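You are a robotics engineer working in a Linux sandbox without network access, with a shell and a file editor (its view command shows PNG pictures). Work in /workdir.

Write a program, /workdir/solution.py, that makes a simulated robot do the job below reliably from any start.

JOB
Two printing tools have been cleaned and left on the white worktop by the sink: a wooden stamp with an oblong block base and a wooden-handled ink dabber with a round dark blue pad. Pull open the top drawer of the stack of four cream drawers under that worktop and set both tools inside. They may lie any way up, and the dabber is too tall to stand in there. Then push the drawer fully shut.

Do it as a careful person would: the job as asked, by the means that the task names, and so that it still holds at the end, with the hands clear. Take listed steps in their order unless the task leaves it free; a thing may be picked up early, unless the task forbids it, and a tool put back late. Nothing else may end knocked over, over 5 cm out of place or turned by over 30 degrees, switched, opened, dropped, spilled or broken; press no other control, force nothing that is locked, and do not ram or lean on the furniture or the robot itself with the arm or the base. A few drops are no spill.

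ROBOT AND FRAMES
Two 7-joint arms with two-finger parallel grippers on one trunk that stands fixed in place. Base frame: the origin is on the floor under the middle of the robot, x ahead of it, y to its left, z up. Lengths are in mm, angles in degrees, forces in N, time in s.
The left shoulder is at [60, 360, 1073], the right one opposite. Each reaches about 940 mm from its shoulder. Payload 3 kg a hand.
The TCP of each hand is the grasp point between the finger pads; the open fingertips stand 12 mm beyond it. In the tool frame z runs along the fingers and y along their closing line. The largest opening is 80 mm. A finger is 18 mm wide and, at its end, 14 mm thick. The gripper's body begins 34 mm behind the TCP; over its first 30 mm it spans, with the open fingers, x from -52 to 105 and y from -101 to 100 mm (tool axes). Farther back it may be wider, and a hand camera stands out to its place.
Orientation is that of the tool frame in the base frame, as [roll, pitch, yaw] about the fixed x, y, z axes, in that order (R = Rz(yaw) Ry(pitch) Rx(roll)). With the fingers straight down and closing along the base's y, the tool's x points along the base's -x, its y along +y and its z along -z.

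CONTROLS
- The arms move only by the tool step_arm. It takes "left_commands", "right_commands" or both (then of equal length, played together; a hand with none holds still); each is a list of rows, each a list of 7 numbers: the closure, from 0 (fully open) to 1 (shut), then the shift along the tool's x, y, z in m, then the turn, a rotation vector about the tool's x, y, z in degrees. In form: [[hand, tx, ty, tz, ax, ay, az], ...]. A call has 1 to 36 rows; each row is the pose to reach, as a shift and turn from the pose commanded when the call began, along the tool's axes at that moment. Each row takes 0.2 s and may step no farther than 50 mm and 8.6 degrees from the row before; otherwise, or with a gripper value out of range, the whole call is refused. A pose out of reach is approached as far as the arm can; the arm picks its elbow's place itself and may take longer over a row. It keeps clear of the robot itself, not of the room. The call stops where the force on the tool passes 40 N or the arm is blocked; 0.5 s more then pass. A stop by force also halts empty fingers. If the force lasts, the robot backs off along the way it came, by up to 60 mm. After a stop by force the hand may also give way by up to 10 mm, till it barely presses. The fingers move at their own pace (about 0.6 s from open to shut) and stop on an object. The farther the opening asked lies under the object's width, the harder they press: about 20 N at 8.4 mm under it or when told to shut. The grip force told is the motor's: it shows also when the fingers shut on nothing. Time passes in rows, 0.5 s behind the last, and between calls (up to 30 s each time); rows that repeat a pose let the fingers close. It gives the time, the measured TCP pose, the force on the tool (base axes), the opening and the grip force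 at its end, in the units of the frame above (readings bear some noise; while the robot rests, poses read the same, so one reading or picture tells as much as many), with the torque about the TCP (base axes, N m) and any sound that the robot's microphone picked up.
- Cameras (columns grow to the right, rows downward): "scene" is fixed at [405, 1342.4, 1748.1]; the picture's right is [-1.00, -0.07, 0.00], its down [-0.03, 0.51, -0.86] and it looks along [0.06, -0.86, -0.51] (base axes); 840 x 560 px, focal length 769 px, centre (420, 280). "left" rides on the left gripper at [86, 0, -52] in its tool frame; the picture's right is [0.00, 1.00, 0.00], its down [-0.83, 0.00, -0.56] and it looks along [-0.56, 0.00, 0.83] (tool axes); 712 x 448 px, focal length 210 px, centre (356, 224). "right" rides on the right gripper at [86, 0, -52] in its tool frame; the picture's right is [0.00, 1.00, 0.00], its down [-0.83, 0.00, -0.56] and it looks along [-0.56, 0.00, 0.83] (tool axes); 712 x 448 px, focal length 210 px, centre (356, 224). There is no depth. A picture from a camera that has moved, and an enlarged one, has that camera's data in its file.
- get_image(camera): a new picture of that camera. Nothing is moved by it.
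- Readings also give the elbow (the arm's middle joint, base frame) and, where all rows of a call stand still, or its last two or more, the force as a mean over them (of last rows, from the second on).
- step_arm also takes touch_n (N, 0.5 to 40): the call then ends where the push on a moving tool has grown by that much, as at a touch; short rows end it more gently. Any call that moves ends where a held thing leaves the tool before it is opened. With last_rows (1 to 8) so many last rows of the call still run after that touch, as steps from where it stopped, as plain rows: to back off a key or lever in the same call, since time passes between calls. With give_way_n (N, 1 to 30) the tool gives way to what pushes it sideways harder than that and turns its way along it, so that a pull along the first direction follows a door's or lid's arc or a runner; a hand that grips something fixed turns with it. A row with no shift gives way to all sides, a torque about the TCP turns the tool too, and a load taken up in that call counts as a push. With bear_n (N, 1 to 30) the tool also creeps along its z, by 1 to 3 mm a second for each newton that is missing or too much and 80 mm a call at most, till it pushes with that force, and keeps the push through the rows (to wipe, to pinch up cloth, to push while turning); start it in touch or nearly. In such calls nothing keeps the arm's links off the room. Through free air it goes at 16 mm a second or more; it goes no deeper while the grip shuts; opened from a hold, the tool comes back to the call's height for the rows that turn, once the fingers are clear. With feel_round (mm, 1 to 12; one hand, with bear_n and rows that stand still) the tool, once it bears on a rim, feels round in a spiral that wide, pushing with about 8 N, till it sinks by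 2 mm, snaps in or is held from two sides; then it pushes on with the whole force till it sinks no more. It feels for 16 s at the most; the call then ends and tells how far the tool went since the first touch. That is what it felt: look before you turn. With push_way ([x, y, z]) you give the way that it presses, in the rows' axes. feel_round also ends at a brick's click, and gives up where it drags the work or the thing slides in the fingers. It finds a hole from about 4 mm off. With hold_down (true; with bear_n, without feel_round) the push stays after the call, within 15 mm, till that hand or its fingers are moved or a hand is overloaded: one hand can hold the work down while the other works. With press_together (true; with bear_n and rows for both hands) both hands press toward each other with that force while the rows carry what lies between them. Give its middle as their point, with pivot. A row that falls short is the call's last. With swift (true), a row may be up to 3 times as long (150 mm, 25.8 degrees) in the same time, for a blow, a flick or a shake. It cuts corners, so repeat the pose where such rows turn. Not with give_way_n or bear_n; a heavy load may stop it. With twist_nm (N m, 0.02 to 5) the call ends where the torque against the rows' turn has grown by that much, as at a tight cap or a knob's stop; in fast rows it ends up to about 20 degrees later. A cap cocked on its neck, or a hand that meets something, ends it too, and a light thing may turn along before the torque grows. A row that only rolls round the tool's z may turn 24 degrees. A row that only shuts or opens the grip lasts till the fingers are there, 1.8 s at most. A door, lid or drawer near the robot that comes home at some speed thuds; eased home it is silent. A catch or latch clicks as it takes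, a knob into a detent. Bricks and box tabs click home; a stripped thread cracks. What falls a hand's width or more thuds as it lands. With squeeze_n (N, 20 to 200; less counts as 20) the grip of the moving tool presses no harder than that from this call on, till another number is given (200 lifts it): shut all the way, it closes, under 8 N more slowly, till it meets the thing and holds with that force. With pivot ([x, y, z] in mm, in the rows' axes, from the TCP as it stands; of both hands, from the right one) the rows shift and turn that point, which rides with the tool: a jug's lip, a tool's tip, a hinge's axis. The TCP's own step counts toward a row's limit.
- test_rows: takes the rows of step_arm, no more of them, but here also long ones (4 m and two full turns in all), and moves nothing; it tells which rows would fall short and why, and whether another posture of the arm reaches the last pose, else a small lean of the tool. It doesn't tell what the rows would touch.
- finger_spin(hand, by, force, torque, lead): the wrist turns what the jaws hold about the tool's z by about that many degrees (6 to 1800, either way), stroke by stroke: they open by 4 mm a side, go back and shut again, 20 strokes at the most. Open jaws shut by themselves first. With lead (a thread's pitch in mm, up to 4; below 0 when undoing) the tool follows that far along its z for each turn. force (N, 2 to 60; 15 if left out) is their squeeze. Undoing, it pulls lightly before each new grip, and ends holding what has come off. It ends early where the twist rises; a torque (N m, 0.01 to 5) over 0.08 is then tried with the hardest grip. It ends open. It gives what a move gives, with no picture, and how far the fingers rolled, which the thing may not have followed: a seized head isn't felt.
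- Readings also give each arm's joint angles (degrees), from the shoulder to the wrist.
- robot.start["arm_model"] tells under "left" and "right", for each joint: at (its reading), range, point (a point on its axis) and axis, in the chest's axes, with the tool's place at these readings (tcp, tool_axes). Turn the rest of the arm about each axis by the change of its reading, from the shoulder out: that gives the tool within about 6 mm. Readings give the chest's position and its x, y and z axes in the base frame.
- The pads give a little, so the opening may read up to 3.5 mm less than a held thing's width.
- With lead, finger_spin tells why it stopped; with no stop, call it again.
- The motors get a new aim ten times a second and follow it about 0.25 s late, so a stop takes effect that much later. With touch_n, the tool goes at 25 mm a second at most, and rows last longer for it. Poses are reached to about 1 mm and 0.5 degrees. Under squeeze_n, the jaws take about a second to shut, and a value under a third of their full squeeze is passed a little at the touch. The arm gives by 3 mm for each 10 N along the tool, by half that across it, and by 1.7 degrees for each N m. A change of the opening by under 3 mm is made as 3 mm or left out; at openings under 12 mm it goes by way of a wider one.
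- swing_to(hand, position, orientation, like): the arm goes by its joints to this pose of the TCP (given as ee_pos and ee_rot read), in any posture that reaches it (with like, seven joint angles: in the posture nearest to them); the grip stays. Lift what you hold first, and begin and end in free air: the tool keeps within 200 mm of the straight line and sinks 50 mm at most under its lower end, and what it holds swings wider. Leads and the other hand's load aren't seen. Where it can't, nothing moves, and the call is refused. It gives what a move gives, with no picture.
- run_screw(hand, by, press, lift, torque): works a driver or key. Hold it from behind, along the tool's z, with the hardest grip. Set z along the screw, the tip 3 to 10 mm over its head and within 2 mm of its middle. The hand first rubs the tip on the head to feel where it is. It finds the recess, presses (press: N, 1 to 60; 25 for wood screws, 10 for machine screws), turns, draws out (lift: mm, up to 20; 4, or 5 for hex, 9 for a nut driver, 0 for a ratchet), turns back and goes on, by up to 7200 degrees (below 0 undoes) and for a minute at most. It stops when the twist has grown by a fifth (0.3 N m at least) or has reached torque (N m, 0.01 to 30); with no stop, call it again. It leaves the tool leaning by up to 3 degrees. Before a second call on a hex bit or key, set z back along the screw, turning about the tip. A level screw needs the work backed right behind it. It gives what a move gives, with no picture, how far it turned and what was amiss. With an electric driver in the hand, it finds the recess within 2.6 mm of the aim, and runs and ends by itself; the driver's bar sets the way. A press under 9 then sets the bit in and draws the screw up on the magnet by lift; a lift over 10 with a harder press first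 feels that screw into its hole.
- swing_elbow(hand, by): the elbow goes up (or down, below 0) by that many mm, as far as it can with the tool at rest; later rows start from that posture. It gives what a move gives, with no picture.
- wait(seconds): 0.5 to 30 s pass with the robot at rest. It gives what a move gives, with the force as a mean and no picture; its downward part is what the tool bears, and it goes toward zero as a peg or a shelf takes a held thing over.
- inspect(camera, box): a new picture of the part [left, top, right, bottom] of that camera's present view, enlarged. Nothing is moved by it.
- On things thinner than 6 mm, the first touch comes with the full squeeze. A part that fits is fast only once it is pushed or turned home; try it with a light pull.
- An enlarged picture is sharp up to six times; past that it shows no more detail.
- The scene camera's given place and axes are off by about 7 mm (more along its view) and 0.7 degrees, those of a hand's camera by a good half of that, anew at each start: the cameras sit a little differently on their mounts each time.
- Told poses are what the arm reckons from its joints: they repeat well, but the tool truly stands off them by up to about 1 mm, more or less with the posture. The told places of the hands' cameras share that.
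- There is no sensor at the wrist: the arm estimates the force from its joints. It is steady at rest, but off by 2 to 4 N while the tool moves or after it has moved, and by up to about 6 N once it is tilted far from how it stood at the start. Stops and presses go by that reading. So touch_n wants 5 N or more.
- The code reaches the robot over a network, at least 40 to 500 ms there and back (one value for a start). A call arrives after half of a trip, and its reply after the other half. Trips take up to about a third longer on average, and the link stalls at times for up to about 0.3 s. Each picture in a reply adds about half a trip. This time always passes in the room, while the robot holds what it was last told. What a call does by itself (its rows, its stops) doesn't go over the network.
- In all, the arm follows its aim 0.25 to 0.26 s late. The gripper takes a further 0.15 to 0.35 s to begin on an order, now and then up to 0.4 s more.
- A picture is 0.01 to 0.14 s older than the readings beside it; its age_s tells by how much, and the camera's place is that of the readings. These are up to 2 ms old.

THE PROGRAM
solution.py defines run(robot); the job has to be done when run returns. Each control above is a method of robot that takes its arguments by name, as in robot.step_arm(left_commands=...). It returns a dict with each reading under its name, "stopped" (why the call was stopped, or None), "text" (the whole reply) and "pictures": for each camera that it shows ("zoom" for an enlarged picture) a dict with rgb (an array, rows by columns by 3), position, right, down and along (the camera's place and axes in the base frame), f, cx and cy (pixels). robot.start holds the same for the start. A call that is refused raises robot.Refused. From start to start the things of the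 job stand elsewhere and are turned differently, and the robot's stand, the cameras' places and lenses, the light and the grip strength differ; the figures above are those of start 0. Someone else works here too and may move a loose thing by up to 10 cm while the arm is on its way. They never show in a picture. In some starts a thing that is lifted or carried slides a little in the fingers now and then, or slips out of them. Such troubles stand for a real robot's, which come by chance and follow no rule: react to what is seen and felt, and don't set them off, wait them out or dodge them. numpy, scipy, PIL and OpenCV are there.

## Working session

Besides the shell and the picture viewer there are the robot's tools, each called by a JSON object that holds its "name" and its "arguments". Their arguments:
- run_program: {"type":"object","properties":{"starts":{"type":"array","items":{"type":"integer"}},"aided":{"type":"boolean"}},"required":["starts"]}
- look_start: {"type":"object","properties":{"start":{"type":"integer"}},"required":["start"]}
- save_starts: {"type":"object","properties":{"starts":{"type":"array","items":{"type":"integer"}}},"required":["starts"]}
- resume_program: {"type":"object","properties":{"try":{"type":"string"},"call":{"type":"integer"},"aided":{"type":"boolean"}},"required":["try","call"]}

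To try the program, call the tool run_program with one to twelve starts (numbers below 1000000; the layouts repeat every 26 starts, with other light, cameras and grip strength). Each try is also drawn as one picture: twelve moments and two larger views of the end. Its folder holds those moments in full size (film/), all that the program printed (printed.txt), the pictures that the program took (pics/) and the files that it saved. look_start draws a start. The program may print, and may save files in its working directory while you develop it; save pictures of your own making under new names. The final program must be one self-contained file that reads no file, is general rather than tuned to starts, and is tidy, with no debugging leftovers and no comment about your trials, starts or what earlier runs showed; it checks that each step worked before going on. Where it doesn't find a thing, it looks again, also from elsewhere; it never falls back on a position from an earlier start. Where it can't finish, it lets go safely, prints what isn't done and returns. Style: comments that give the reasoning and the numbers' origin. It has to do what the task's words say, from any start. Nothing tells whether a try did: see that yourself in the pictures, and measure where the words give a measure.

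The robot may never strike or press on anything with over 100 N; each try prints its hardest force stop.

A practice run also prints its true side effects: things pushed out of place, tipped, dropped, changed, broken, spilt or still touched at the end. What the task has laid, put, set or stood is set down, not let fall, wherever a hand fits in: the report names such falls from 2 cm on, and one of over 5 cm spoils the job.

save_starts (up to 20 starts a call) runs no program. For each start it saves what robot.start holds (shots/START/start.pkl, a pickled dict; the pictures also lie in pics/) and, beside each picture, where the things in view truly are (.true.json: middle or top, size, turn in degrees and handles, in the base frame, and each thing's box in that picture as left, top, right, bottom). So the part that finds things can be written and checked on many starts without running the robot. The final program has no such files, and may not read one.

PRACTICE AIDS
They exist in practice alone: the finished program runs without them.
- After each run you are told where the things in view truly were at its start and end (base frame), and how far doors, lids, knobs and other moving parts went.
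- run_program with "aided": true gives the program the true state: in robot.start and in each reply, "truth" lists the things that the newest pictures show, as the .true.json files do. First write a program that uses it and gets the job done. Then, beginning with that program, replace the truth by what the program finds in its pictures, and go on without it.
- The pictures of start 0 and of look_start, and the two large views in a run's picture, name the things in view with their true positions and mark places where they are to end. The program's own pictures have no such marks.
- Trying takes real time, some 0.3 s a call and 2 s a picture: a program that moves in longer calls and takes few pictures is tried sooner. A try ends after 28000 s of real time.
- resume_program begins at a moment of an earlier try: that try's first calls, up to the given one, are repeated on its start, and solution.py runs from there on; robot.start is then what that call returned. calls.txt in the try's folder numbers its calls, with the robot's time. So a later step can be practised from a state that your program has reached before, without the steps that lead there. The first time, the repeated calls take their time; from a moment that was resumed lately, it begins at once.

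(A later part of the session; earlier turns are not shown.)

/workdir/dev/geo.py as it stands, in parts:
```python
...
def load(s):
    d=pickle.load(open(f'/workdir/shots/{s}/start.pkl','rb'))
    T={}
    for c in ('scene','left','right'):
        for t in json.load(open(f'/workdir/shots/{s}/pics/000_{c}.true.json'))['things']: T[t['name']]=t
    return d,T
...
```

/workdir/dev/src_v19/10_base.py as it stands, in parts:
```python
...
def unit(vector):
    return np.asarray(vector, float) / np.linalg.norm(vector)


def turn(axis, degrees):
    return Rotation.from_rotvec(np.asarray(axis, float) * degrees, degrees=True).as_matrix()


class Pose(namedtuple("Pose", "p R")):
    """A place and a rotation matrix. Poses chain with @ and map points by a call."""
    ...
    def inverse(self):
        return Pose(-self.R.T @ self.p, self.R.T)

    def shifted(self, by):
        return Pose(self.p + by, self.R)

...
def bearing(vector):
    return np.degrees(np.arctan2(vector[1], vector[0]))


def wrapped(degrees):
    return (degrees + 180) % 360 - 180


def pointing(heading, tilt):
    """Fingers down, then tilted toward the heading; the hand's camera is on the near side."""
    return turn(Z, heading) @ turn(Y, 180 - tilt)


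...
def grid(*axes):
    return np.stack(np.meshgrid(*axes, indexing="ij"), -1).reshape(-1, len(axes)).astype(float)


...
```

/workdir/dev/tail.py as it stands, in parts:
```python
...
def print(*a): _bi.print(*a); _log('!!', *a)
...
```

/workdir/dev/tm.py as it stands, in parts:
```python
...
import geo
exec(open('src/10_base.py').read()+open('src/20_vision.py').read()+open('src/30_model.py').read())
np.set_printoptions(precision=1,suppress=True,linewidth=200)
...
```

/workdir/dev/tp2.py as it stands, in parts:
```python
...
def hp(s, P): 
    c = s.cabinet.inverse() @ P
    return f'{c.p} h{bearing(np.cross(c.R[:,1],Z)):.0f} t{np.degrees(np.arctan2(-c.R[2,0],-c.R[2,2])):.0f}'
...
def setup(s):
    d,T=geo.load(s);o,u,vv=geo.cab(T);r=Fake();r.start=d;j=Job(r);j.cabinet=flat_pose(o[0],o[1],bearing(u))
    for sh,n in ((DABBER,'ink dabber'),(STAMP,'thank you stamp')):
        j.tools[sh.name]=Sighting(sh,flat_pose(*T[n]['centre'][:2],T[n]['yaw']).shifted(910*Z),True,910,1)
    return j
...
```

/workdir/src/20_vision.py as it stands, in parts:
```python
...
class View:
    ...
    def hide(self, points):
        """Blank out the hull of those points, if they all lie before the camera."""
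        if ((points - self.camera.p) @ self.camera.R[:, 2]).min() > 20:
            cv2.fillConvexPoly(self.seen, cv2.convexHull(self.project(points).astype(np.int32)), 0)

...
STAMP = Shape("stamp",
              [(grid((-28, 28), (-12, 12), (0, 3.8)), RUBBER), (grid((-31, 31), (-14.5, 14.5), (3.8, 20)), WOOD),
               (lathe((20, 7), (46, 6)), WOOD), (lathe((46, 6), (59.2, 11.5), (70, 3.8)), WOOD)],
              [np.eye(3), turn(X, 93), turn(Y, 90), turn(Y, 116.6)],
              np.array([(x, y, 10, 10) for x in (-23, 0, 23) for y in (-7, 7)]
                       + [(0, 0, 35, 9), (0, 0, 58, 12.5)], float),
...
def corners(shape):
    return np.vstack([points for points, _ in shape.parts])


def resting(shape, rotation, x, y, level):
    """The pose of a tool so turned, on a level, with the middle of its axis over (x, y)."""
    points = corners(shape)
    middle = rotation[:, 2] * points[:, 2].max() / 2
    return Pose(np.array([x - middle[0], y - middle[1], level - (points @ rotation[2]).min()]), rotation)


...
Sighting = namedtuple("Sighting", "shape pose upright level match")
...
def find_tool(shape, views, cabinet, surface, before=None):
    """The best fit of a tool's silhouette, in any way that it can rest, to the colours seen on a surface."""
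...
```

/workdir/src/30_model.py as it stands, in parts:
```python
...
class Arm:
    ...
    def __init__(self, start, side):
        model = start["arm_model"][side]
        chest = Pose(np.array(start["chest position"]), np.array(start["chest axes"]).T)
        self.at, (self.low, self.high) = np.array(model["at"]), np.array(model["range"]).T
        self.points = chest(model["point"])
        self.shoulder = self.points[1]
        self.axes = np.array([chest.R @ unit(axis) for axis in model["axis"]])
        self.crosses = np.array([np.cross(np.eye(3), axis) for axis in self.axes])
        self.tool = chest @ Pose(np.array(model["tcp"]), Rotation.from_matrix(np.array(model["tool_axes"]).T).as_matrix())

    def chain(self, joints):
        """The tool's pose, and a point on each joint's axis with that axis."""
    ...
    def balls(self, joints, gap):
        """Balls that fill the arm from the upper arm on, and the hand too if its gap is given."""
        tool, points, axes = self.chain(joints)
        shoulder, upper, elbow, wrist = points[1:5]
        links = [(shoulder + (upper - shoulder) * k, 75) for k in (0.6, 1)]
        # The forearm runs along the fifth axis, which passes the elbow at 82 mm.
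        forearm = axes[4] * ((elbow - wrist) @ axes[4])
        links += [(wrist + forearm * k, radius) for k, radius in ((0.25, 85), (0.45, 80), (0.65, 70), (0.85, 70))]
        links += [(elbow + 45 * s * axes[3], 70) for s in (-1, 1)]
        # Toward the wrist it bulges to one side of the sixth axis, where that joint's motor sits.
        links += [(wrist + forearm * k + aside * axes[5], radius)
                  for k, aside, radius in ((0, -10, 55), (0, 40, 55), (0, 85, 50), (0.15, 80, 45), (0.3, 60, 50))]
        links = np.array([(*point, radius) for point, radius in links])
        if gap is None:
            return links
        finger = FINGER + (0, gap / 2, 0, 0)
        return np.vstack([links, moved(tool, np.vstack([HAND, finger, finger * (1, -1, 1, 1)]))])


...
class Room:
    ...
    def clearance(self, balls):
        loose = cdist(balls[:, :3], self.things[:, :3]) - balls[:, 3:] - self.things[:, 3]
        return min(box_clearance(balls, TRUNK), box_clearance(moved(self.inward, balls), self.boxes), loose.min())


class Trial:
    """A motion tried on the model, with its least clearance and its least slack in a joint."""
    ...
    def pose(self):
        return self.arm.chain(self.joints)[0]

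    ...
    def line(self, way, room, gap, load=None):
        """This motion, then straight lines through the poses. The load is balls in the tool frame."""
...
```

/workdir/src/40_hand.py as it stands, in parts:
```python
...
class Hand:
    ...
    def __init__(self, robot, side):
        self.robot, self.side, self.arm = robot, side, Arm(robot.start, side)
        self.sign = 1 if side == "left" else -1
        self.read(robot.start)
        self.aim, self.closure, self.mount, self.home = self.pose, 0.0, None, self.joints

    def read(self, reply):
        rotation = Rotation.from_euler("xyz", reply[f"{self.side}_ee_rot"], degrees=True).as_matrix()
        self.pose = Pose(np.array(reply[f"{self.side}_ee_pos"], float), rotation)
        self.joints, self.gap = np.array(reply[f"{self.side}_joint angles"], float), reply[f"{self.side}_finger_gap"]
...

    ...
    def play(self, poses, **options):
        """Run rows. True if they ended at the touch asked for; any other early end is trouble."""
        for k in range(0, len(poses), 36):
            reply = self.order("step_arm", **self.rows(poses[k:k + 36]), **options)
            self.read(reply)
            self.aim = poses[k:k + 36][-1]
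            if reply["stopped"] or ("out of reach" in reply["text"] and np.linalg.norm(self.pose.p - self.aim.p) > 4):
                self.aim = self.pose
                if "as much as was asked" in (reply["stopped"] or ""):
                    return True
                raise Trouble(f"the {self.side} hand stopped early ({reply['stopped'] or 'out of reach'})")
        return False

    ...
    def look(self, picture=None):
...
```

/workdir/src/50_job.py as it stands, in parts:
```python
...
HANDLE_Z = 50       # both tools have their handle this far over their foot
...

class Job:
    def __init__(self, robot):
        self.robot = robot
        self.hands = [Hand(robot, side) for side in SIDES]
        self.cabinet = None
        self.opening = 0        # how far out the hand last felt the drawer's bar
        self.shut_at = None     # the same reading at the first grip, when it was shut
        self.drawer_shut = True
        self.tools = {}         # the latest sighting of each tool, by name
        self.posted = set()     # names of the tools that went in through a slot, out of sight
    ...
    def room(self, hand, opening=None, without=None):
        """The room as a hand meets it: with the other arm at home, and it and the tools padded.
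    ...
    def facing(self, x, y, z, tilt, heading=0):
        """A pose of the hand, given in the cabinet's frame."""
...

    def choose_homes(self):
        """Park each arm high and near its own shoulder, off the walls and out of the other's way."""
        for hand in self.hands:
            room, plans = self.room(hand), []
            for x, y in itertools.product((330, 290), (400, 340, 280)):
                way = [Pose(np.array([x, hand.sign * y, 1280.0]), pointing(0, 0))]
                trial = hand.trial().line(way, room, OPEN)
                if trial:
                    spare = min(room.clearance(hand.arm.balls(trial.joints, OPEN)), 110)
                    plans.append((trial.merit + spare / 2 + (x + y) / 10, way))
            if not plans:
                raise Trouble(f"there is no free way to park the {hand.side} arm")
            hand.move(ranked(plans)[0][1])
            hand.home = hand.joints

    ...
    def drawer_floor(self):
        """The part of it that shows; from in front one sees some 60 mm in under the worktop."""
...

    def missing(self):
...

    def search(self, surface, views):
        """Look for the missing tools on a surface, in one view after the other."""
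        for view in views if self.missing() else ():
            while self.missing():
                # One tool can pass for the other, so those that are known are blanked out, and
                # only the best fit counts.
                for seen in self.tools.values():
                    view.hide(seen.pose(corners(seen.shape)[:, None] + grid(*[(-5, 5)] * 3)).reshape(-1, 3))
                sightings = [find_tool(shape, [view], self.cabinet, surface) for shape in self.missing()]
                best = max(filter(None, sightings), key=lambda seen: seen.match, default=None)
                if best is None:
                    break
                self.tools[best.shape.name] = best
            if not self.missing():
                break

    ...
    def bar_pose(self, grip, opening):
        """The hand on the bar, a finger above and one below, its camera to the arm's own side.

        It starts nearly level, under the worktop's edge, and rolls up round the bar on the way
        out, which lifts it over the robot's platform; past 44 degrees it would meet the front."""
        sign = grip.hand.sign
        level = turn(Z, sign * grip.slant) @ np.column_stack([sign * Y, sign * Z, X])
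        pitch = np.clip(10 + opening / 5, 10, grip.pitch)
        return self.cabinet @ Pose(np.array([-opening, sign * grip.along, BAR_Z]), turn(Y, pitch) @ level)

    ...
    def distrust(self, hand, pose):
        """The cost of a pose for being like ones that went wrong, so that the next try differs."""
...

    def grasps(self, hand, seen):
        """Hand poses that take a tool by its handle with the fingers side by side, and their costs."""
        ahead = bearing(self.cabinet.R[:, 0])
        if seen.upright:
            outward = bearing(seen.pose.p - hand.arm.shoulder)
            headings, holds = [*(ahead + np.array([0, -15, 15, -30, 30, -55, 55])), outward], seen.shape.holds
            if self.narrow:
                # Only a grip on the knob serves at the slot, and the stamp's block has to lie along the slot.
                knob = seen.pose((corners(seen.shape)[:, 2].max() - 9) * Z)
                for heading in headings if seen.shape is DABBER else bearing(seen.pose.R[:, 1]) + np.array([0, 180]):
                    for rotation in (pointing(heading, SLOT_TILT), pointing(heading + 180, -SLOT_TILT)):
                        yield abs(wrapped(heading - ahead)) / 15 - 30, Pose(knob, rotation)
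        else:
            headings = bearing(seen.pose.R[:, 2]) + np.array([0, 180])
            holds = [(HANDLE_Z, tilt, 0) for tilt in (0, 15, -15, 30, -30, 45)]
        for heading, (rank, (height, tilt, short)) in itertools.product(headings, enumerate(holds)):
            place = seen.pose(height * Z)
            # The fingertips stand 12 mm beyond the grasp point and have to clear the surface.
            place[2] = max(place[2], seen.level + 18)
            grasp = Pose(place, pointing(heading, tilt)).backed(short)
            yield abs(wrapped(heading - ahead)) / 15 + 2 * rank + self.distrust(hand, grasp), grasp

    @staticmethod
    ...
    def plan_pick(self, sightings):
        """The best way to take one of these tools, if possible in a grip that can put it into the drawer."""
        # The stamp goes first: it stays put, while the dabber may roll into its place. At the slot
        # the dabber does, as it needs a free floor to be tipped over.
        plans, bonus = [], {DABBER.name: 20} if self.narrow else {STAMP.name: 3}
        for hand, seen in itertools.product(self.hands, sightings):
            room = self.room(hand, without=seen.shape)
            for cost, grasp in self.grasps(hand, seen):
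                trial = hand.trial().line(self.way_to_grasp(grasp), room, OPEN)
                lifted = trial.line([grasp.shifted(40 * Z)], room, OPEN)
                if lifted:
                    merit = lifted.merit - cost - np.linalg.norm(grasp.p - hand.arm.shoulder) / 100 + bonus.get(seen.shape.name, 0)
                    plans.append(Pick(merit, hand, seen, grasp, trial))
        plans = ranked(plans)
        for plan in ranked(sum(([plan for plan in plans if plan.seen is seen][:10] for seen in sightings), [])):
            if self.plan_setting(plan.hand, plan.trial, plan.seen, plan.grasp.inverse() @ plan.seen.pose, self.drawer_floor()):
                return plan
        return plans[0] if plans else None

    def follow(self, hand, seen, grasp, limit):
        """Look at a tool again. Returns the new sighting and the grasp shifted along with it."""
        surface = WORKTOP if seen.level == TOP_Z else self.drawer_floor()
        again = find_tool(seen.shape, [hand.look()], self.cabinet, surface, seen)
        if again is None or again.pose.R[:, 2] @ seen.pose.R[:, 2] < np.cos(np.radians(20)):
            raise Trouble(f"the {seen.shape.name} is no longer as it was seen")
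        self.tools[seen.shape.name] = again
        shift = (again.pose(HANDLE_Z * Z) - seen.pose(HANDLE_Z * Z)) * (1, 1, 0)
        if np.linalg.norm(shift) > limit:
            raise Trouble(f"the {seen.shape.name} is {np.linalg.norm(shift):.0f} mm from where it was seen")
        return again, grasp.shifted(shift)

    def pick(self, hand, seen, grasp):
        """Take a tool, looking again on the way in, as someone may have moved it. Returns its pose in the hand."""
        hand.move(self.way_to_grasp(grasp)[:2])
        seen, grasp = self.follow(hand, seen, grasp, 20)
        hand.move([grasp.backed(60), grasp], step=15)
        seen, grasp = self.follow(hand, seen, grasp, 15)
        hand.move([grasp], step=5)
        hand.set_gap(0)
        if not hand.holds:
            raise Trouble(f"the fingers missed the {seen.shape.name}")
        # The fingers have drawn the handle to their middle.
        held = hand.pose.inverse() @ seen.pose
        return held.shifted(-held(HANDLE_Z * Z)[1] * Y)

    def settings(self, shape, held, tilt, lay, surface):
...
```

```bash
cd /workdir && sed -n '/INJECT stamp/,$p' runs/024_start1021/log.txt | grep -v -E "get_image|test_rows|swing_to|plan_setting [0-9.]+s None" | sed -E 's/ F\[[^]]*\]//; s/step_arm //; s/ q\[[^]]*\]//; s/the commanded pose.*//' | awk '!/^  #/ || /gap ([0-9]|[12][0-9])\.|INHAND|stopped/' | cut -c1-150 | head -90
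```

```text
!! INJECT stamp top
  #33 104.7 r c[260.2 -28.6 993.1] gap 18.4  INHAND [ 5.5  0.8 11.1] tilt 2
  #34 107.2 r c[ 259.9  -28.8 1003.2] gap 18.4  INHAND [ 4.9  1.1 11.1] tilt 49
  #36 111.2 r c[ 259.9  -28.8 1003.1] gap 0.0 
  #37 112.5 r c[ 259.9  -28.8 1003.1] gap 0.0 
!! Looking again: injected slip.
> find6 stamp z910: c[246.7 -92.1 941. ] up False m 0.59 err [-25.3  17.7  15. ] tilt 90
> plan_setting 0.8s (22, '[232.2 -86.5 976. ] head -22 tilt 15', '[-75.  85. 817.] head 30 tilt 15', '[-75.  85. 797.] head 30 tilt 15')
> plan_pick 4.1s (16, 'right', 'stamp', '[232.8 -86.4 941. ] head -22 tilt 15')
> find7 stamp z910: c[ 273.9 -108.5  923.7] up False m 0.67 err [ 1.9  1.3 -2.3] tilt 90
!! Looking again: the stamp is no longer as it was seen.
> find8 stamp z910: c[ 270.9 -110.8  923.7] up False m 0.57 err [-1.1 -1.  -2.3] tilt 90
> plan_setting 0.5s (29, '[ 302.2 -115.8 1085. ] head -0 tilt 45', '[-150.    85.   823.7] head 0 tilt -25', '[-138.5   85.   787. ] head 0 tilt -25')
> plan_pick 3.4s (15, 'right', 'ink dabber', '[ 303.2 -115.4  970. ] head 0 tilt 45')
> find9 ink dabber z910: c[ 326.8 -117.2  957.5] up True m 0.51 err [18.8 -0.5  0.5] tilt 0
!! Looking again: the ink dabber is 24 mm from where it was seen.
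> find10 ink dabber z910: c[ 303.3 -116.7  957.5] up True m 0.76 err [-4.8 -0.   0.5] tilt 0
> plan_setting 0.6s (28, '[ 302.4 -117.2 1085. ] head -15 tilt 45', '[-150.   -85.   823.5] head 0 tilt -25', '[-138.6  -85.   787. ] head 0 tilt -25'
> plan_pick 3.6s (15, 'right', 'ink dabber', '[ 303.3 -116.7  970. ] head -15 tilt 45')
> find11 ink dabber z910: None 
!! Looking again: the ink dabber is no longer as it was seen.
> find12 ink dabber z910: c[ 302.5 -116.6  957.5] up True m 0.76 err [-5.5  0.   0.5] tilt 0
> plan_setting 0.6s (29, '[ 301.7 -117.1 1085. ] head -30 tilt 45', '[-150.    85.   823.5] head 0 tilt -25', '[-138.6   85.   787. ] head 0 tilt -25'
> plan_pick 3.5s (14, 'right', 'ink dabber', '[ 302.5 -116.6  970. ] head -30 tilt 45')
> find13 ink dabber z910: None 
!! Looking again: the ink dabber is no longer as it was seen.
> find14 ink dabber z910: c[ 302.6 -116.5  957.5] up True m 0.77 err [-5.4  0.2  0.5] tilt 0
> plan_setting 0.4s (25, '[ 302.  -116.7 1105. ] head 15 tilt 48', '[-135.    85.   827.3] head 0 tilt -25', '[-124.8   85.   787. ] head 0 tilt -25')
> plan_pick 3.3s (13, 'right', 'ink dabber', '[ 302.6 -116.5  990. ] head 15 tilt 48')
> find15 ink dabber z910: c[ 308.8 -116.4  957.5] up True m 0.53 err [0.8 0.2 0.5] tilt 0
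> find16 ink dabber z910: c[277.7 -90.  927.1] up False m 0.56 err [-30.2  26.7 -29.9] tilt 0
!! Looking again: the ink dabber is no longer as it was seen.
> find17 ink dabber z910: c[ 301.9 -115.4  957.5] up True m 0.75 err [-6.2  1.3  0.5] tilt 0
> plan_setting 0.4s (25, '[ 300.8 -115.4 1105. ] head 30 tilt 48', '[-135.    85.   827.3] head 0 tilt -25', '[-124.8   85.   787. ] head 0 tilt -25')
> plan_pick 3.3s (12, 'right', 'ink dabber', '[ 301.9 -115.4  990. ] head 30 tilt 48')
> find18 ink dabber z910: c[ 311.7 -115.4  957.5] up True m 0.54 err [3.7 1.3 0.5] tilt 0
> find19 ink dabber z910: c[ 312.5 -113.9  957.5] up True m 0.55 err [4.5 2.8 0.5] tilt 0
  #93 234.5 r c[ 311.9 -114.6  988.3] gap 1.9  INHAND [30.1 -3.9  9. ] tilt 16 INHAND [67.8 23.8 18.1] tilt 90 stopped in row 1 (right hand): the held
!! Looking again: the right hand stopped early (stopped in row 1 (right hand): the held thing left the tool; 
  #94 236.6 r c[ 311.9 -114.9  988.1] gap 50.2  INHAND [24.3 -7.8 19.5] tilt 0 INHAND [67.5 24.3 18.2] tilt 90
> find20 ink dabber z910: c[ 306.3 -121.   957.5] up True m 0.74 err [-7.7  1.7  0.5] tilt 0
> plan_setting 0.4s (25, '[ 305.4 -121.  1105. ] head 55 tilt 48', '[-135.    85.   827.1] head 0 tilt -25', '[-124.9   85.   787. ] head 0 tilt -25')
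> plan_pick 3.2s (11, 'right', 'ink dabber', '[ 306.3 -121.   990. ] head 55 tilt 48')
> find21 ink dabber z910: c[ 314.1 -123.5  957.5] up True m 0.74 err [ 0.  -0.8  0.5] tilt 0
> find22 ink dabber z910: c[ 314.8 -121.6  957.5] up True m 0.80 err [0.8 1.1 0.5] tilt 0
  #107 262.8 r c[ 313.4 -120.9  987.3] gap 25.8  INHAND [22.2 -0.3 19.1] tilt 1 INHAND [55.2 40.  30.8] tilt 90
  #108 264.1 r c[ 313.4 -120.9  987.3] gap 25.6  INHAND [22.2 -0.3 19.1] tilt 1 INHAND [55.2 40.  30.8] tilt 90
!! INJECT ink dabber stand
> plan_setting 1.0s (16, '[ 312.9 -121.4 1102.3] head 55 tilt 47', '[-120.    85.   863.4] head 90 tilt 47', '[-120.    85.   843.4] head 90 tilt 47')
> plan_setting 1.0s (16, '[ 312.9 -121.4 1102.3] head 55 tilt 47', '[-120.    85.   863.4] head 90 tilt 47', '[-120.    85.   843.4] head 90 tilt 47')
  #109 269.0 r c[ 311.7 -121.2 1099.4] gap 25.6  INHAND [21.7 -0.9 19.8] tilt 1
  #110 276.9 r c[-122.8   85.4 1001.4] gap 25.6  INHAND [22.4 -1.4 19.1] tilt 1
  #111 279.2 r c[-122.8   84.8  862. ] gap 25.6  INHAND [21.7 -0.3 19.3] tilt 1
  #112 280.9 r c[-122.9   85.2  844.5] gap 25.6 {'touch_n': 8} INHAND [22.4 -0.5 19.3] tilt 1
  #113 283.0 r c[-122.9   85.1  844.6] gap 49.8  INHAND [23.  -1.5 18.7] tilt 0
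> find23 ink dabber z768: c[-121.9   83.5  815.5] up True m 0.71 err [-0.4  0.3  0.5] tilt 0
> plan_setting 0.4s (28, '[-122.3   84.  1025. ] head 55 tilt 30', '[-150.   85.  855.] head 0 tilt -15', '[-104.7   85.   787. ] head 0 tilt -15')
> plan_pick 2.5s (8, 'left', 'ink dabber', '[-121.9   83.5  848. ] head 55 tilt 30')
> find24 ink dabber z768: c[-122.2   83.1  815.5] up True m 0.84 err [-0.7 -0.1  0.5] tilt 0
> find25 ink dabber z768: c[-122.5   82.3  815.5] up True m 0.87 err [-1.  -0.9  0.5] tilt 0
  #127 313.2 l c[-123.4   82.2  847. ] gap 25.3  INHAND [13.7 -0.4 29.1] tilt 1
  #128 314.5 l c[-123.4   82.2  847. ] gap 25.3  INHAND [13.7 -0.4 29.1] tilt 1
> plan_setting 0.4s (28, '[-123.8   81.7 1024. ] head 55 tilt 30', '[-150.   -85.   854.6] head 0 tilt -15', '[-103.9  -85.   787. ] head 0 tilt -15')
  #129 316.7 l c[-123.5   81.9  919.2] gap 0.0  stopped in row 7 (left hand): the held thing left the tool; 
!! Looking again: the left hand stopped early (stopped in row 7 (left hand): the held thing left the tool; 
> find26 ink dabber z910: None 
> find27 ink dabber z910: None 
> find28 ink dabber z910: None 
> find29 ink dabber z768: c[-161.5  171.   785.1] up False m 0.81 err [-0.7  1.9 -0.9] tilt 98
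> plan_pick 0.7s None
!! Giving up: the stamp cannot be reached.
> plan_slides 2.6s (13, 17, 'left', (-40, 0, 44), array([-45.9,  37.8, 115. , 137.6, -91.6,  76.9,  20.4]), 0)
  #151 361.4 l c[-296.4  -39.4  806.4] gap 11.8 
  #152 362.6 l c[-296.4  -39.4  806.4] gap 11.8 
  #153 369.3 l c[-185.   -39.1  806.5] gap 11.8 {'touch_n': 25}
  #154 377.2 l c[-46.4 -38.7 805. ] gap 11.8 {'touch_n': 15}
  #155 381.0 l c[  2.  -38.7 804.9] gap 11.8 {'touch_n': 15} heard: click stopped in row 14 (left hand): the force on the tool changed by as much as w
!! Not done: the stamp does not lie in the drawer.
```

```bash
cd /workdir && grep -A9 "INJECT ink" runs/024_start1039/log.txt | cut -c1-250; for s in 1020 1036; do sed -n '/INJECT ink/,$p' runs/024_start$s/log.txt | grep -E "find|plan_pick" | cut -c1-150; done
```

```text
!! INJECT ink dabber stand
> plan_setting 0.8s (8, '[ 155.1 -190.6 1002.4] head -15 tilt 45', '[-120.   -85.   843.5] head -90 tilt 45', '[-120.   -85.   823.5] head -90 tilt 45')
> plan_setting 0.8s (8, '[ 155.1 -190.6 1002.4] head -15 tilt 45', '[-120.   -85.   843.5] head -90 tilt 45', '[-120.   -85.   823.5] head -90 tilt 45')
  #69 163.4 step_arm l c[ 156.6 -187.8 1000.1] F[0.9, -2.0, -2.1] gap 17.3 q[-1, 40, 27, 83, -73, 49, 91]  INHAND [5.6 0.2 8.7] tilt 0
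  #70 169.3 step_arm l c[-120.   -83.4  861.9] F[0.4, -0.2, 0.2] gap 17.3 q[-34, 49, 57, 122, -138, 13, 89]  INHAND [5.8 0.2 9.6] tilt 0 INHAND [40.8 47.4 44.1] tilt 0 the left forearm leant on something, up to 79 N stopped in row 27 (left hand): the
  #71 174.7 step_arm l c[ 155.7 -192.9  987.9] F[1.9, -2.5, -1.9] gap 17.3 q[-5, 43, 32, 81, -77, 51, 93]  INHAND [ 4.7 -0.   9.3] tilt 0 the left forearm leant on something, up to 12 N
  #72 176.3 step_arm l c[ 155.9 -192.6  969.3] F[1.6, -1.2, -0.8] gap 17.3 q[-4, 44, 31, 82, -79, 50, 94] {'touch_n': 8} INHAND [5.7 0.1 8.8] tilt 0
!! Looking again: the left hand stopped early (stopped in row 27 (left hand): the arm was blocked (forearm on something outside); the commanded pose is now the measured one).
  #73 177.9 step_arm l c[ 155.9 -192.6  969.5] F[1.6, -1.3, -0.3] gap 50.2 q[-4, 44, 31, 82, -79, 50, 94]  INHAND [ 7.2  0.2 10.4] tilt 0
  #74 test_rows left every row is in reach
> find12 ink dabber z768: c[-91.2  86.5 815.5] up True m 0.74 err [-0.2  0.9  0.5] tilt 0
> plan_pick 1.8s (10, 'left', 'ink dabber', '[-91.2  86.5 848. ] head 30 tilt 30')
> find13 ink dabber z768: c[-91.2  85.8 815.5] up True m 0.84 err [-0.2  0.1  0.5] tilt 0
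> find14 ink dabber z768: c[-91.9  85.3 815.5] up True m 0.91 err [-0.9 -0.3  0.5] tilt 0
> find15 ink dabber z768: c[-142.3   76.8  785.1] up False m 0.80 err [ 0.8  0.8 -0.9] tilt 98
> find12 ink dabber z768: c[-76.5  83.8 815.5] up True m 0.76 err [ 0.2 -2.1  0.5] tilt 0
> plan_pick 2.3s (13, 'right', 'ink dabber', '[-76.5  83.8 848. ] head -0 tilt 30')
> find13 ink dabber z768: c[-77.2  84.9 815.5] up True m 0.86 err [-0.5 -1.   0.5] tilt 0
> find14 ink dabber z768: c[-78.1  85.8 815.5] up True m 0.88 err [-1.4 -0.2  0.5] tilt 0
> find15 ink dabber z768: c[-128.1   90.8  785.1] up False m 0.78 err [ 1.6 -2.3 -0.9] tilt 98
```

```bash
cd /workdir && cat > /tmp/c.py <<'E'
import sys; sys.argv=['x']
exec(open('dev/tp2.py').read())
j=setup(25); j.choose_homes(); j.opening=295; j.tools={}; h=j.hands[0]; room=j.room(h)
def show(q):
    b=h.arm.balls(q,None); c=np.array([room.clearance(x[None]) for x in b]); print(q,hp(j,h.arm.chain(q)[0]),c.min().round(),c.argmin(), j.cabinet.inverse()(b[c.argmin(),:3]))
q=np.array([-1,40,27,83,-73,49,91.])
t=Trial(h.arm,q); up=t.pose; over=j.facing(-120,-85,1002,45,-90)
for late in (1,0):
  t=Trial(h.arm,q)
  for p in ([Pose(over.p,up.R)]*late+[over,j.facing(-120,-85,862,45,-90),j.facing(-120,-85,823,45,-90)]):
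    t=t.line([p],room,None); show(t.joints)
show(np.array([-34.5, 49.5, 57.5, 122.5, -138.5, 13.5, 89.5]))
E
OMP_NUM_THREADS=1 python /tmp/c.py; grep -h "plan_setting.*tilt \(3\|4\|5\)[0-9]')" runs/022*/log.txt | cut -c1-200 | uniq
```

```text
[  5.  10.  37. 124. -68.  53. 116.] [-119.  -84. 1002.] h-16 t45 144.0 0 [-233.  463. 1259.]
[  5.  10.  37. 124. -68.  53. 116.] [-119.  -84. 1002.] h-16 t45 144.0 0 [-233.  463. 1259.]
[  5.  10.  37. 124. -68.  53. 116.] [-119.  -84. 1002.] h-16 t45 144.0 0 [-233.  463. 1259.]
[  5.  10.  37. 124. -68.  53. 116.] [-119.  -84. 1002.] h-16 t45 144.0 0 [-233.  463. 1259.]
[ -18.   16.   37.  124. -105.  -12.   79.] [-120.  -85. 1003.] h-90 t45 140.0 0 [-209.  466. 1255.]
[ -35.   49.   58.  122. -140.   14.   90.] [-121.  -85.  862.] h-90 t45 41.0 8 [ -33.   68. 1002.]
[ -34.   56.   56.  121. -145.   17.   91.] [-121.  -85.  823.] h-90 t45 6.0 8 [-32.  67. 963.]
[ -34.   50.   58.  122. -138.   14.   90.] [-125.  -82.  858.] h-90 t44 39.0 8 [-35.  69. 998.]
> plan_setting 2.1s (12, '[ 329.3  218.6 1002. ] head -0 tilt 45', '[-45. -85. 843.] head -30 tilt 45', '[-45. -85. 823.] head -30 tilt 45')
> plan_setting 0.9s (13, '[ 331.4  219.5 1002.8] head -0 tilt 45', '[-45.  -85.  843.8] head -30 tilt 45', '[-45.  -85.  823.8] head -30 tilt 45')
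> plan_setting 0.6s (18, '[358.7 235.2 994. ] head -0 tilt 30', '[-60. -85. 835.] head -30 tilt 30', '[-60. -85. 815.] head -30 tilt 30')
> plan_setting 1.8s (18, '[357.8 232.  993.5] head -0 tilt 30', '[-60.  -85.  834.6] head -30 tilt 30', '[-60.  -85.  814.6] head -30 tilt 30')
> plan_setting 0.6s (15, '[266.2  86.4 994. ] head -0 tilt 30', '[-45.  85. 835.] head 0 tilt 30', '[-45.  85. 815.] head 0 tilt 30')
> plan_setting 0.6s (16, '[260.5  82.9 993.8] head -0 tilt 30', '[-45.   85.  834.8] head 0 tilt 30', '[-45.   85.  814.8] head 0 tilt 30')
```

```bash
cd /workdir && sed -n 68,72p runs/024_start1039/calls.txt; cat >> /tmp/c.py <<'E'
q=np.array([-34.5, 49.5, 57.5, 122.5, -138.5, 13.5, 89.5]); b=h.arm.balls(q,None); print(np.c_[j.cabinet.inverse()(b[:,:3]),b[:,3],[room.clearance(x[None]) for x in b]]); T,P,A=h.arm.chain(q); print(j.cabinet.inverse()(P), (A@j.cabinet.R*100))
E
OMP_NUM_THREADS=1 python /tmp/c.py | tail -27; cat > solution.py <<'E'
import cv2, numpy as np
def run(robot):
    p = robot.get_image(camera='scene')['pictures']['scene']
    r = robot.get_image(camera='right')['pictures']['right']
    cv2.imwrite('both.png', np.hstack([p['rgb'], cv2.resize(r['rgb'], (890, 560))])[..., ::-1])
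E
```

```text
68 160.5 s step_arm
69 163.4 s step_arm
70 169.3 s step_arm
71 174.7 s step_arm
72 176.3 s step_arm
[ -34.   50.   58.  122. -138.   14.   90.] [-125.  -82.  858.] h-90 t44 39.0 8 [-35.  69. 998.]
[[-113.  463. 1196.   75.   84.]
 [ -18.  445. 1278.   75.  191.]
 [ -12.  127. 1072.   85.   77.]
 [   6.  179. 1125.   80.  135.]
 [  25.  231. 1178.   70.  198.]
 [  44.  284. 1232.   70.  252.]
 [ -32.  352. 1273.   70.  216.]
 [  26.  391. 1216.   70.  184.]
 [ -35.   69.  998.   55.   39.]
 [ -35.   33. 1033.   55.   72.]
 [ -35.    1. 1065.   50.  108.]
 [ -21.   44. 1101.   45.  147.]
 [  -7.   97. 1127.   50.  167.]]
[[-255.  489. 1073.]
 [-255.  489. 1073.]
 [ -18.  445. 1278.]
 [  -3.  372. 1245.]
 [ -35.   62. 1005.]
 [ -35.   62. 1005.]
 [-124.  -13.  930.]] [[   0.    0. -100.]
 [  18.   98.    0.]
 [ -75.   14.  -65.]
 [  64.   43.  -64.]
 [  24.   68.   69.]
 [   1.  -72.   70.]
 [   1.   70.   72.]]
```

{"name": "resume_program", "arguments": {"try": "024_start1039", "call": 70, "aided": true}}

```text
start 1039: the program ran to its end; ended at 170 s after 2 calls; force stops 0; side effects: dabber is still touched; stamp was dropped, not set down; picture: runs/025_start1039/film.png
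truly, at the start (base frame, mm): top sink unit drawer middle [753.0, 362.0, 788.0], slid to 0.0 (shut 0.0, open 455.0); thank you stamp middle [548.0, 289.0, 945.0], turned -64.0 degrees; ink dabber middle [804.0, 95.0, 957.0], turned -144.0 degrees
truly, at the end (base frame, mm): top sink unit drawer middle [545.0, 153.0, 788.0], slid to 294.8 (shut 0.0, open 455.0); thank you stamp middle [596.0, 81.0, 802.0], turned -63.0 degrees; top sink unit drawer inside top [591.0, 199.0, 768.0], turned -45.0 degrees; ink dabber middle [563.0, 47.0, 851.0], turned 158.0 degrees; second sink unit drawer middle [753.0, 362.0, 642.0], slid to 0.0 (shut 0.0, open 455.0)
truly, parts that move: top sink unit drawer slides from 0 (shut) to 455 (open) mm: 0 at the start, 0 to 294.8 on the way, 294.8 at the end; second sink unit drawer slides from 0 (shut) to 455 (open) mm: 0 at the start, 0 to 0 on the way, 0 at the end; third sink unit drawer slides from 0 (shut) to 455 (open) mm: 0 at the start, 0 to 0 on the way, 0 at the end
```

View /workdir/runs/025_start1039/both.png

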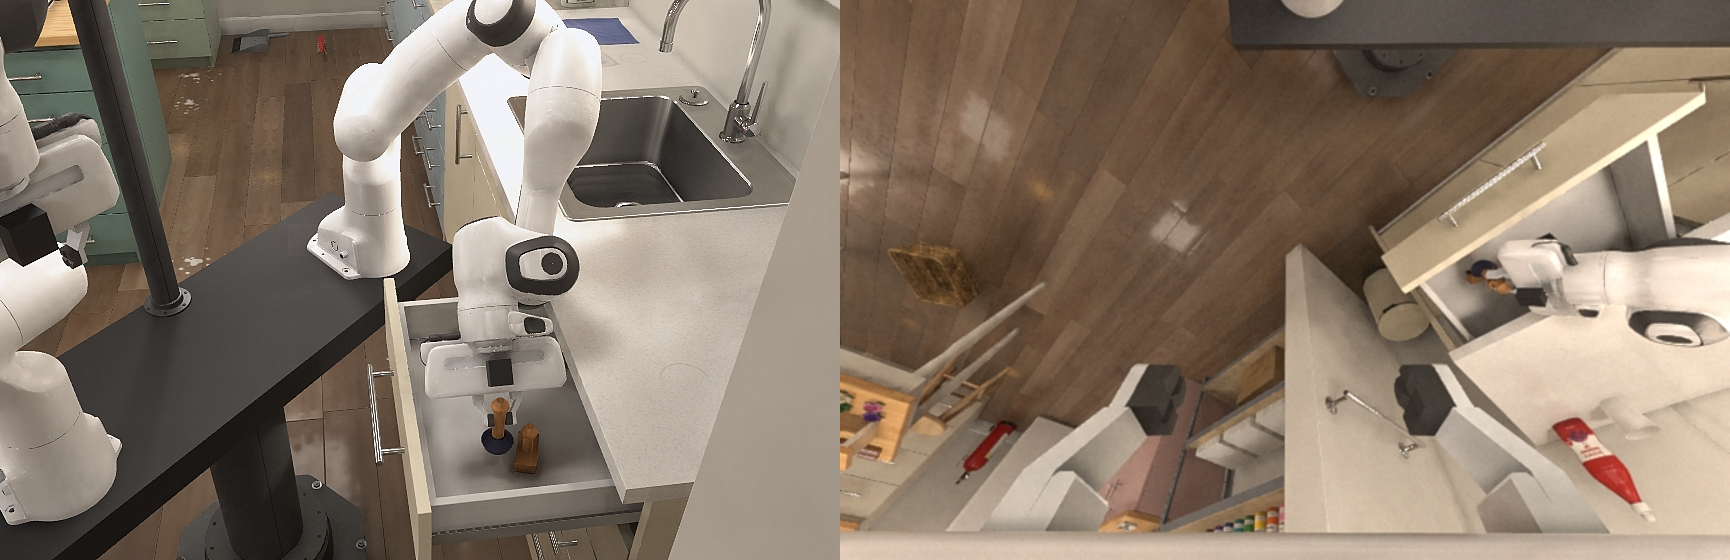

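```bash
cd /workdir && cat > /tmp/d.py <<'E'
import pickle,numpy as np
np.set_printoptions(precision=2,suppress=True,linewidth=200)
for s in (0,25,18):
  d=pickle.load(open(f'shots/{s}/start.pkl','rb'))
  for side in ('left','right'):
    m=d['arm_model'][side]; print(s,side,np.array(m['at']), np.array(m['axis'])[[3,4,5]].tolist(), np.array(m['range'])[[4,5,6]].tolist())
E
python /tmp/d.py; python - <<'E'
import cv2
im=cv2.imread('/workdir/start0/pics/000_scene.png'); print(im.shape)
E
```

```text
0 left [  0.    -6.71  -0.42 114.55  -0.06  72.17  -0.37] [[-0.0072, 1.0, -0.0009], [-0.9519, -0.0066, 0.3063], [-0.0069, 1.0, 0.0002]] [[-164.0, 164.0], [-33.0, 179.0], [-209.0, 119.0]]
0 right [ 17.89  -8.1    5.62 112.98   0.87  75.1   23.22] [[-0.398, 0.9173, -0.0138], [0.8878, 0.3814, -0.2575], [-0.3945, 0.9189, 0.0009]] [[-164.0, 164.0], [-33.0, 179.0], [-209.0, 119.0]]
25 left [  3.76 -35.34  -1.9  137.84  -1.15  77.54   2.56] [[0.0386, 0.9991, -0.0192], [-0.9754, 0.0418, 0.2166], [0.0429, 0.9991, 0.0004]] [[-164.0, 164.0], [-33.0, 179.0], [-209.0, 119.0]]
25 right [23.25 16.36  5.35 78.47 -1.43 85.32 28.59] [[-0.4752, 0.8795, 0.0263], [0.8757, 0.4757, -0.083], [-0.4772, 0.8788, 0.0014]] [[-164.0, 164.0], [-33.0, 179.0], [-209.0, 119.0]]
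18 left [38.8   0.52  2.46 98.22 -0.02 81.28 41.27] [[0.6595, 0.7517, -0.0004], [-0.743, 0.6519, 0.1519], [0.6595, 0.7517, -0.0001]] [[-164.0, 164.0], [-33.0, 179.0], [-209.0, 119.0]]
18 right [ -0.51 -49.11  -2.03 149.09  -1.58  79.9   -1.46] [[0.0321, 0.9991, 0.0267], [0.9844, -0.027, -0.1737], [0.0273, 0.9996, -0.0005]] [[-164.0, 164.0], [-33.0, 179.0], [-209.0, 119.0]]
(560, 840, 3)
```

View /workdir/start0/pics/000_scene.png

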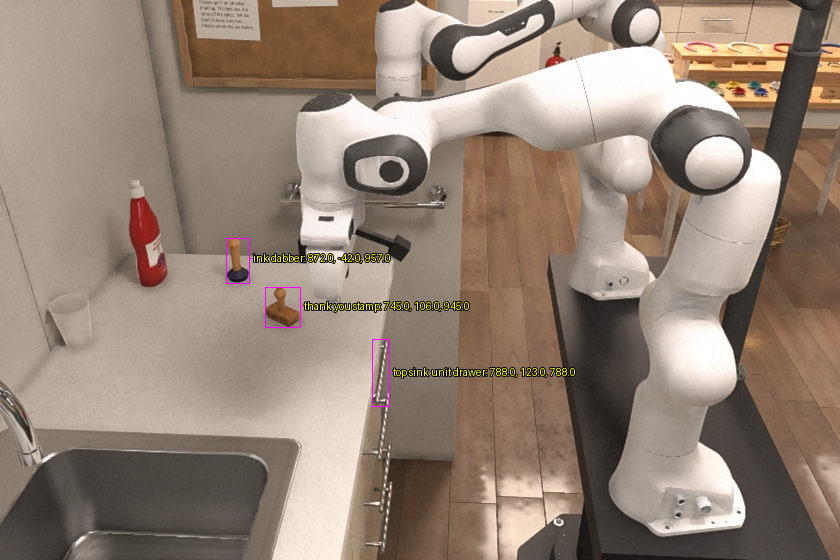

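```bash
cd /workdir && cat > dev/ed.py <<'E'
def edit(p, *pairs):
    s=open('/workdir/src/'+p).read()
    for a,b in pairs:
        assert s.count(a)==1,(s.count(a),a); s=s.replace(a,b)
    open('/workdir/src/'+p,'w').write(s)
E
python - <<'E'
import sys; sys.path.insert(0,'dev')
from ed import edit
edit('30_model.py',
("""        # Toward the wrist it bulges to one side of the sixth axis, where that joint's motor sits.
        links += [(wrist + forearm * k + aside * axes[5], radius)
""","""        # Toward the wrist it runs off to one side along the sixth axis; the arms are mirror images in this.
        links += [(wrist + forearm * k - self.sign * aside * axes[5], radius)
"""),
("""        self.shoulder = self.points[1]
""","""        self.shoulder, self.sign = self.points[1], 1 if side == "left" else -1
"""))
edit('40_hand.py',("""        self.sign = 1 if side == "left" else -1
""",""))
s=open('src/50_job.py').read().replace("grip.hand.sign","grip.hand.arm.sign").replace("hand.sign * y","hand.arm.sign * y"); open('src/50_job.py','w').write(s)
edit('50_job.py',
("""    def search(self, surface, views):""",'''    def find(self, shape, view, surface, before=None):
        """Look for a tool in a view. The other one could pass for it, so it is blanked out if its place is known."""
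        for seen in self.tools.values():
            if seen.shape is not shape:
                view.hide(seen.pose(corners(seen.shape)[:, None] + grid(*[(-4, 4)] * 3)).reshape(-1, 3))
        return find_tool(shape, [view], self.cabinet, surface, before)

    def search(self, surface, views):'''),
("""                # One tool can pass for the other, so those that are known are blanked out, and
                # only the best fit counts.
                for seen in self.tools.values():
                    view.hide(seen.pose(corners(seen.shape)[:, None] + grid(*[(-5, 5)] * 3)).reshape(-1, 3))
                sightings = [find_tool(shape, [view], self.cabinet, surface) for shape in self.missing()]
""","""                sightings = [self.find(shape, view, surface) for shape in self.missing()]
"""),
("again = find_tool(seen.shape, [hand.look()], self.cabinet, surface, seen)","again = self.find(seen.shape, hand.look(), surface, seen)"),
("""            headings = bearing(seen.pose.R[:, 2]) + np.array([0, 180])
""","""            # The fingers turn a lying tool into line as they shut; at over 30 degrees they meet its foot.
            headings = bearing(seen.pose.R[:, 2]) + np.array([0, 180, -30, 30, 150, 210])
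"""),
("""            yield abs(wrapped(heading - ahead)) / 15 + 2 * rank + self.distrust(hand, grasp), grasp
""","""            askew = abs(grasp.R[:, 1] @ seen.pose.R[:, 2])
            yield abs(wrapped(heading - ahead)) / 15 + 2 * rank + 25 * askew + self.distrust(hand, grasp), grasp
"""),
("plan.seen, plan.grasp.inverse() @ plan.seen.pose, self.drawer_floor()):","plan.seen, in_hand(plan.grasp, plan.seen), self.drawer_floor()):"),
("""        # The fingers have drawn the handle to their middle.
        held = hand.pose.inverse() @ seen.pose
        return held.shifted(-held(HANDLE_Z * Z)[1] * Y)
""","""        return in_hand(hand.pose, seen)
"""),
("""class Job:
""",'''def in_hand(grasp, seen):
    """A tool's pose in the hand, once the fingers have drawn its handle to their middle and into line."""
    held = grasp.inverse() @ seen.pose
    axis = held.R[:, 2]
    rotation = turn(unit(np.cross(Y, axis)), np.degrees(np.arcsin(axis[1]))) @ held.R
    return Pose(held(HANDLE_Z * Z) * (1, 0, 1) - HANDLE_Z * rotation[:, 2], rotation)


class Job:
'''))
E
cat > /tmp/e.py <<'E'
import sys; sys.argv=['x']
exec(open('dev/tp2.py').read())
np.set_printoptions(precision=2)
se=Sighting(STAMP,resting(STAMP,STAMP.rests[1],0,0,910),False,910,1)
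g=Pose(se.pose(50*Z),pointing(bearing(se.pose.R[:,2])+30,30)); h=in_hand(g,se); print(h.R[:,2],h(50*Z),(g@h).R[:,2],se.pose.R[:,2])
E
python /tmp/e.py; (OMP_NUM_THREADS=1 timeout 570 python dev/tp2.py 0 1 2 3 4 5 6 7 8 9 10 11 > /tmp/a.txt 2>&1 &) ; OMP_NUM_THREADS=1 timeout 570 python dev/tp2.py 12 13 14 16 17 19 21 22 23 24 25 > /tmp/b.txt 2>&1; sleep 20; cat /tmp/a.txt /tmp/b.txt | sed -E 's/homes.*\] \[[^]]*\] ([0-9]+) (left|right)/\1 \2/; s/\[ *-?[0-9]+\. +-?[0-9]+\. +-?[0-9]+\. +-?[0-9]+\..*\]//; s/[0-9.]+s$//' | tr -s ' ' | paste - - - - | cut -c1-330
```

```text
[-0.83 -0.    0.55] [0. 0. 0.] [ 0.5  -0.86 -0.06] [ 0.   -1.   -0.05]
0 67 right (0, 0, 44) 300 m20 	 stamp left 21 [193. -17. 959.] h0 t15 -> (23, 35, '[-60. -85. 815.] h0 t15') 	 ink dabber right 16 [ 320. -165. 970.] h0 t45 -> (34, 35, '[-139. 85. 787.] h0 t-25') 	 shut 9 right (0, 0, 44) 0 m19 
1 121 right (0, 0, 30) 300 m24 	 ink dabber right 18 [ 79. -162. 970.] h0 t45 -> (29, 35, '[-139. -85. 787.] h0 t-25') 	 stamp left 18 [242. 7. 959.] h0 t30 -> (17, 35, '[-60. 85. 815.] h-30 t30') 	 shut 21 right (0, 0, 44) 0 m19 
2 102 left (0, 0, 44) 300 m20 	 stamp right 21 [132. -7. 959.] h0 t15 -> (23, 35, '[-60. -85. 815.] h0 t15') 	 ink dabber right 18 [ 221. -220. 970.] h0 t45 -> (34, 35, '[-138. 85. 787.] h0 t-25') 	 shut 11 left (0, 0, 44) 0 m18 
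3 102 left (0, 0, 44) 300 m20 	 stamp right 21 [152. 60. 959.] h0 t15 -> (23, 35, '[-60. 85. 815.] h0 t15') 	 ink dabber right 18 [ 45. -87. 970.] h-15 t45 -> (34, 35, '[-139. -85. 787.] h0 t-25') 	 shut 11 left (0, 0, 44) 0 m18 
4 44 right (0, 0, 44) 300 m18 	 stamp left 23 [ 29. 56. 959.] h0 t15 -> (23, 35, '[-60. -85. 815.] h0 t15') 	 ink dabber right 18 [ 26. -211. 970.] h-15 t45 -> (32, 35, '[-139. 85. 787.] h0 t-25') 	 shut 8 right (0, 0, 44) 0 m17 
5 63 left (0, 0, 44) 300 m21 	 stamp left 23 [ 27. 193. 959.] h0 t15 -> (23, 35, '[-60. -85. 815.] h0 t15') 	 ink dabber right 18 [170. -52. 970.] h0 t45 -> (34, 35, '[-139. 85. 787.] h0 t-25') 	 shut 14 left (0, 0, 44) 0 m19 
6 74 right (-40, 0, 44) 300 m19 	 stamp right 21 [ 234. -103. 959.] h0 t15 -> (23, 35, '[-60. -85. 815.] h0 t15') 	 ink dabber right 18 [ 120. -230. 970.] h-15 t45 -> (34, 35, '[-138. 85. 787.] h0 t-25') 	 shut 13 right (-40, 0, 44) 0 m18 
7 138 left (0, 0, 44) 300 m20 	 stamp right 20 [257. -30. 959.] h0 t15 -> (23, 35, '[-60. -85. 815.] h0 t15') 	 ink dabber right 17 [ 304. -117. 970.] h0 t45 -> (34, 35, '[-139. 85. 787.] h0 t-25') 	 shut 12 left (-40, 0, 44) 0 m17 
8 76 right (-40, 0, 44) 300 m20 	 stamp left 22 [ 69. 159. 959.] h0 t15 -> (23, 35, '[-60. -85. 815.] h0 t15') 	 ink dabber right 18 [191. -45. 970.] h0 t45 -> (34, 35, '[-138. 85. 787.] h0 t-25') 	 shut 14 right (-40, 0, 44) 0 m18 
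9 60 left (0, 0, 44) 300 m21 	 stamp left 21 [206. 138. 959.] h0 t15 -> (23, 35, '[-60. 85. 815.] h0 t15') 	 ink dabber right 17 [ 316. -163. 970.] h0 t45 -> (34, 35, '[-138. -85. 787.] h0 t-25') 	 shut 12 left (0, 0, 44) 0 m19 
10 43 right (0, 0, 44) 300 m18 	 stamp right 21 [ 27. -80. 959.] h-15 t15 -> (23, 35, '[-60. -85. 815.] h0 t15') 	 ink dabber right 19 [ 49. -166. 970.] h0 t45 -> (33, 35, '[-138. 85. 787.] h0 t-25') 	 shut 8 right (0, 0, 44) 0 m17 
11 62 left (40, 0, 44) 300 m20 	 ink dabber left 17 [244. 188. 970.] h0 t45 -> (34, 35, '[-139. 85. 787.] h0 t-25') 	 stamp left 13 [331. 216. 967.] h0 t45 -> (11, 35, '[-60. -85. 823.] h-30 t45') 	 shut 7 left (40, 0, 44) 0 m18 
12 138 left (0, 0, 44) 300 m20 	 stamp left 22 [ 31. 129. 959.] h0 t15 -> (23, 35, '[-60. -85. 815.] h0 t15') 	 ink dabber right 18 [121. 7. 970.] h0 t45 -> (29, 35, '[-100. 85. 787.] h0 t-15') 	 shut 12 left (-40, 0, 44) 0 m17 
13 60 left (0, 0, 44) 300 m21 	 ink dabber right 18 [247. -43. 970.] h0 t45 -> (34, 35, '[-139. -85. 787.] h0 t-25') 	 stamp left 18 [357. 231. 959.] h0 t30 -> (21, 35, '[-60. -85. 815.] h0 t30') 	 shut 12 left (0, 0, 44) 0 m19 
14 71 right (-40, 0, 44) 300 m20 	 stamp left 22 [142. 126. 959.] h0 t15 -> (23, 35, '[-60. -85. 815.] h0 t15') 	 ink dabber right 18 [179. -46. 970.] h0 t45 -> (34, 35, '[-139. 85. 787.] h0 t-25') 	 shut 13 right (-40, 0, 44) 0 m18 
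16 103 left (0, 0, 44) 300 m20 	 ink dabber right 17 [243. -23. 970.] h0 t45 -> (34, 35, '[-139. -85. 787.] h0 t-25') 	 stamp left 18 [264. 84. 959.] h0 t30 -> (19, 35, '[-60. -85. 815.] h0 t30') 	 shut 11 left (0, 0, 44) 0 m18 
17 103 left (0, 0, 30) 300 m24 	 stamp left 21 [122. 202. 959.] h0 t15 -> (23, 35, '[-60. -85. 815.] h0 t15') 	 ink dabber right 18 [146. -85. 970.] h0 t45 -> (30, 35, '[-139. 85. 787.] h0 t-25') 	 shut 15 left (-40, 0, 30) 0 m22 
19 63 left (0, 0, 44) 300 m21 	 stamp left 22 [ 87. 181. 959.] h0 t15 -> (23, 35, '[-60. -85. 815.] h0 t15') 	 ink dabber right 19 [149. -56. 970.] h0 t45 -> (34, 35, '[-139. 85. 787.] h0 t-25') 	 shut 14 left (0, 0, 44) 0 m19 
21 177 left (0, 0, 30) 300 m24 	 stamp left 20 [194. 60. 959.] h0 t15 -> (19, 35, '[-60. 85. 815.] h0 t15') 	 ink dabber right 18 [103. -4. 970.] h0 t45 -> (30, 35, '[-139. -85. 787.] h0 t-25') 	 shut 37 left (0, 0, 30) 0 m21 
22 102 left (0, 0, 44) 300 m20 	 stamp right 22 [ 48. -33. 959.] h0 t15 -> (23, 35, '[-60. -85. 815.] h0 t15') 	 ink dabber right 17 [ 68. -221. 970.] h-30 t45 -> (34, 35, '[-139. 85. 787.] h0 t-25') 	 shut 11 left (0, 0, 44) 0 m18 
23 103 left (0, 0, 30) 300 m24 	 stamp left 20 [197. 274. 959.] h0 t15 -> (23, 35, '[-60. -85. 815.] h0 t15') 	 ink dabber right 18 [163. -36. 970.] h0 t45 -> (29, 35, '[-138. 85. 787.] h0 t-25') 	 shut 15 left (-40, 0, 30) 0 m22 
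24 74 right (-40, 0, 44) 300 m20 	 stamp left 21 [232. 67. 959.] h0 t15 -> (23, 35, '[-60. -85. 815.] h0 t15') 	 ink dabber right 18 [ 207. -135. 970.] h0 t45 -> (34, 35, '[-138. 85. 787.] h0 t-25') 	 shut 14 right (-40, 0, 44) 0 m18 
25 94 left (0, -10, 30) 300 m21 	 stamp left 23 [ 40. 94. 959.] h0 t15 -> (22, 35, '[-75. -85. 815.] h-30 t15') 	 ink dabber right 16 [ 84. -224. 970.] h0 t45 -> (31, 35, '[-159. 85. 787.] h0 t-35') 	 shut 22 left (0, -10, 30) 0 m22 
```

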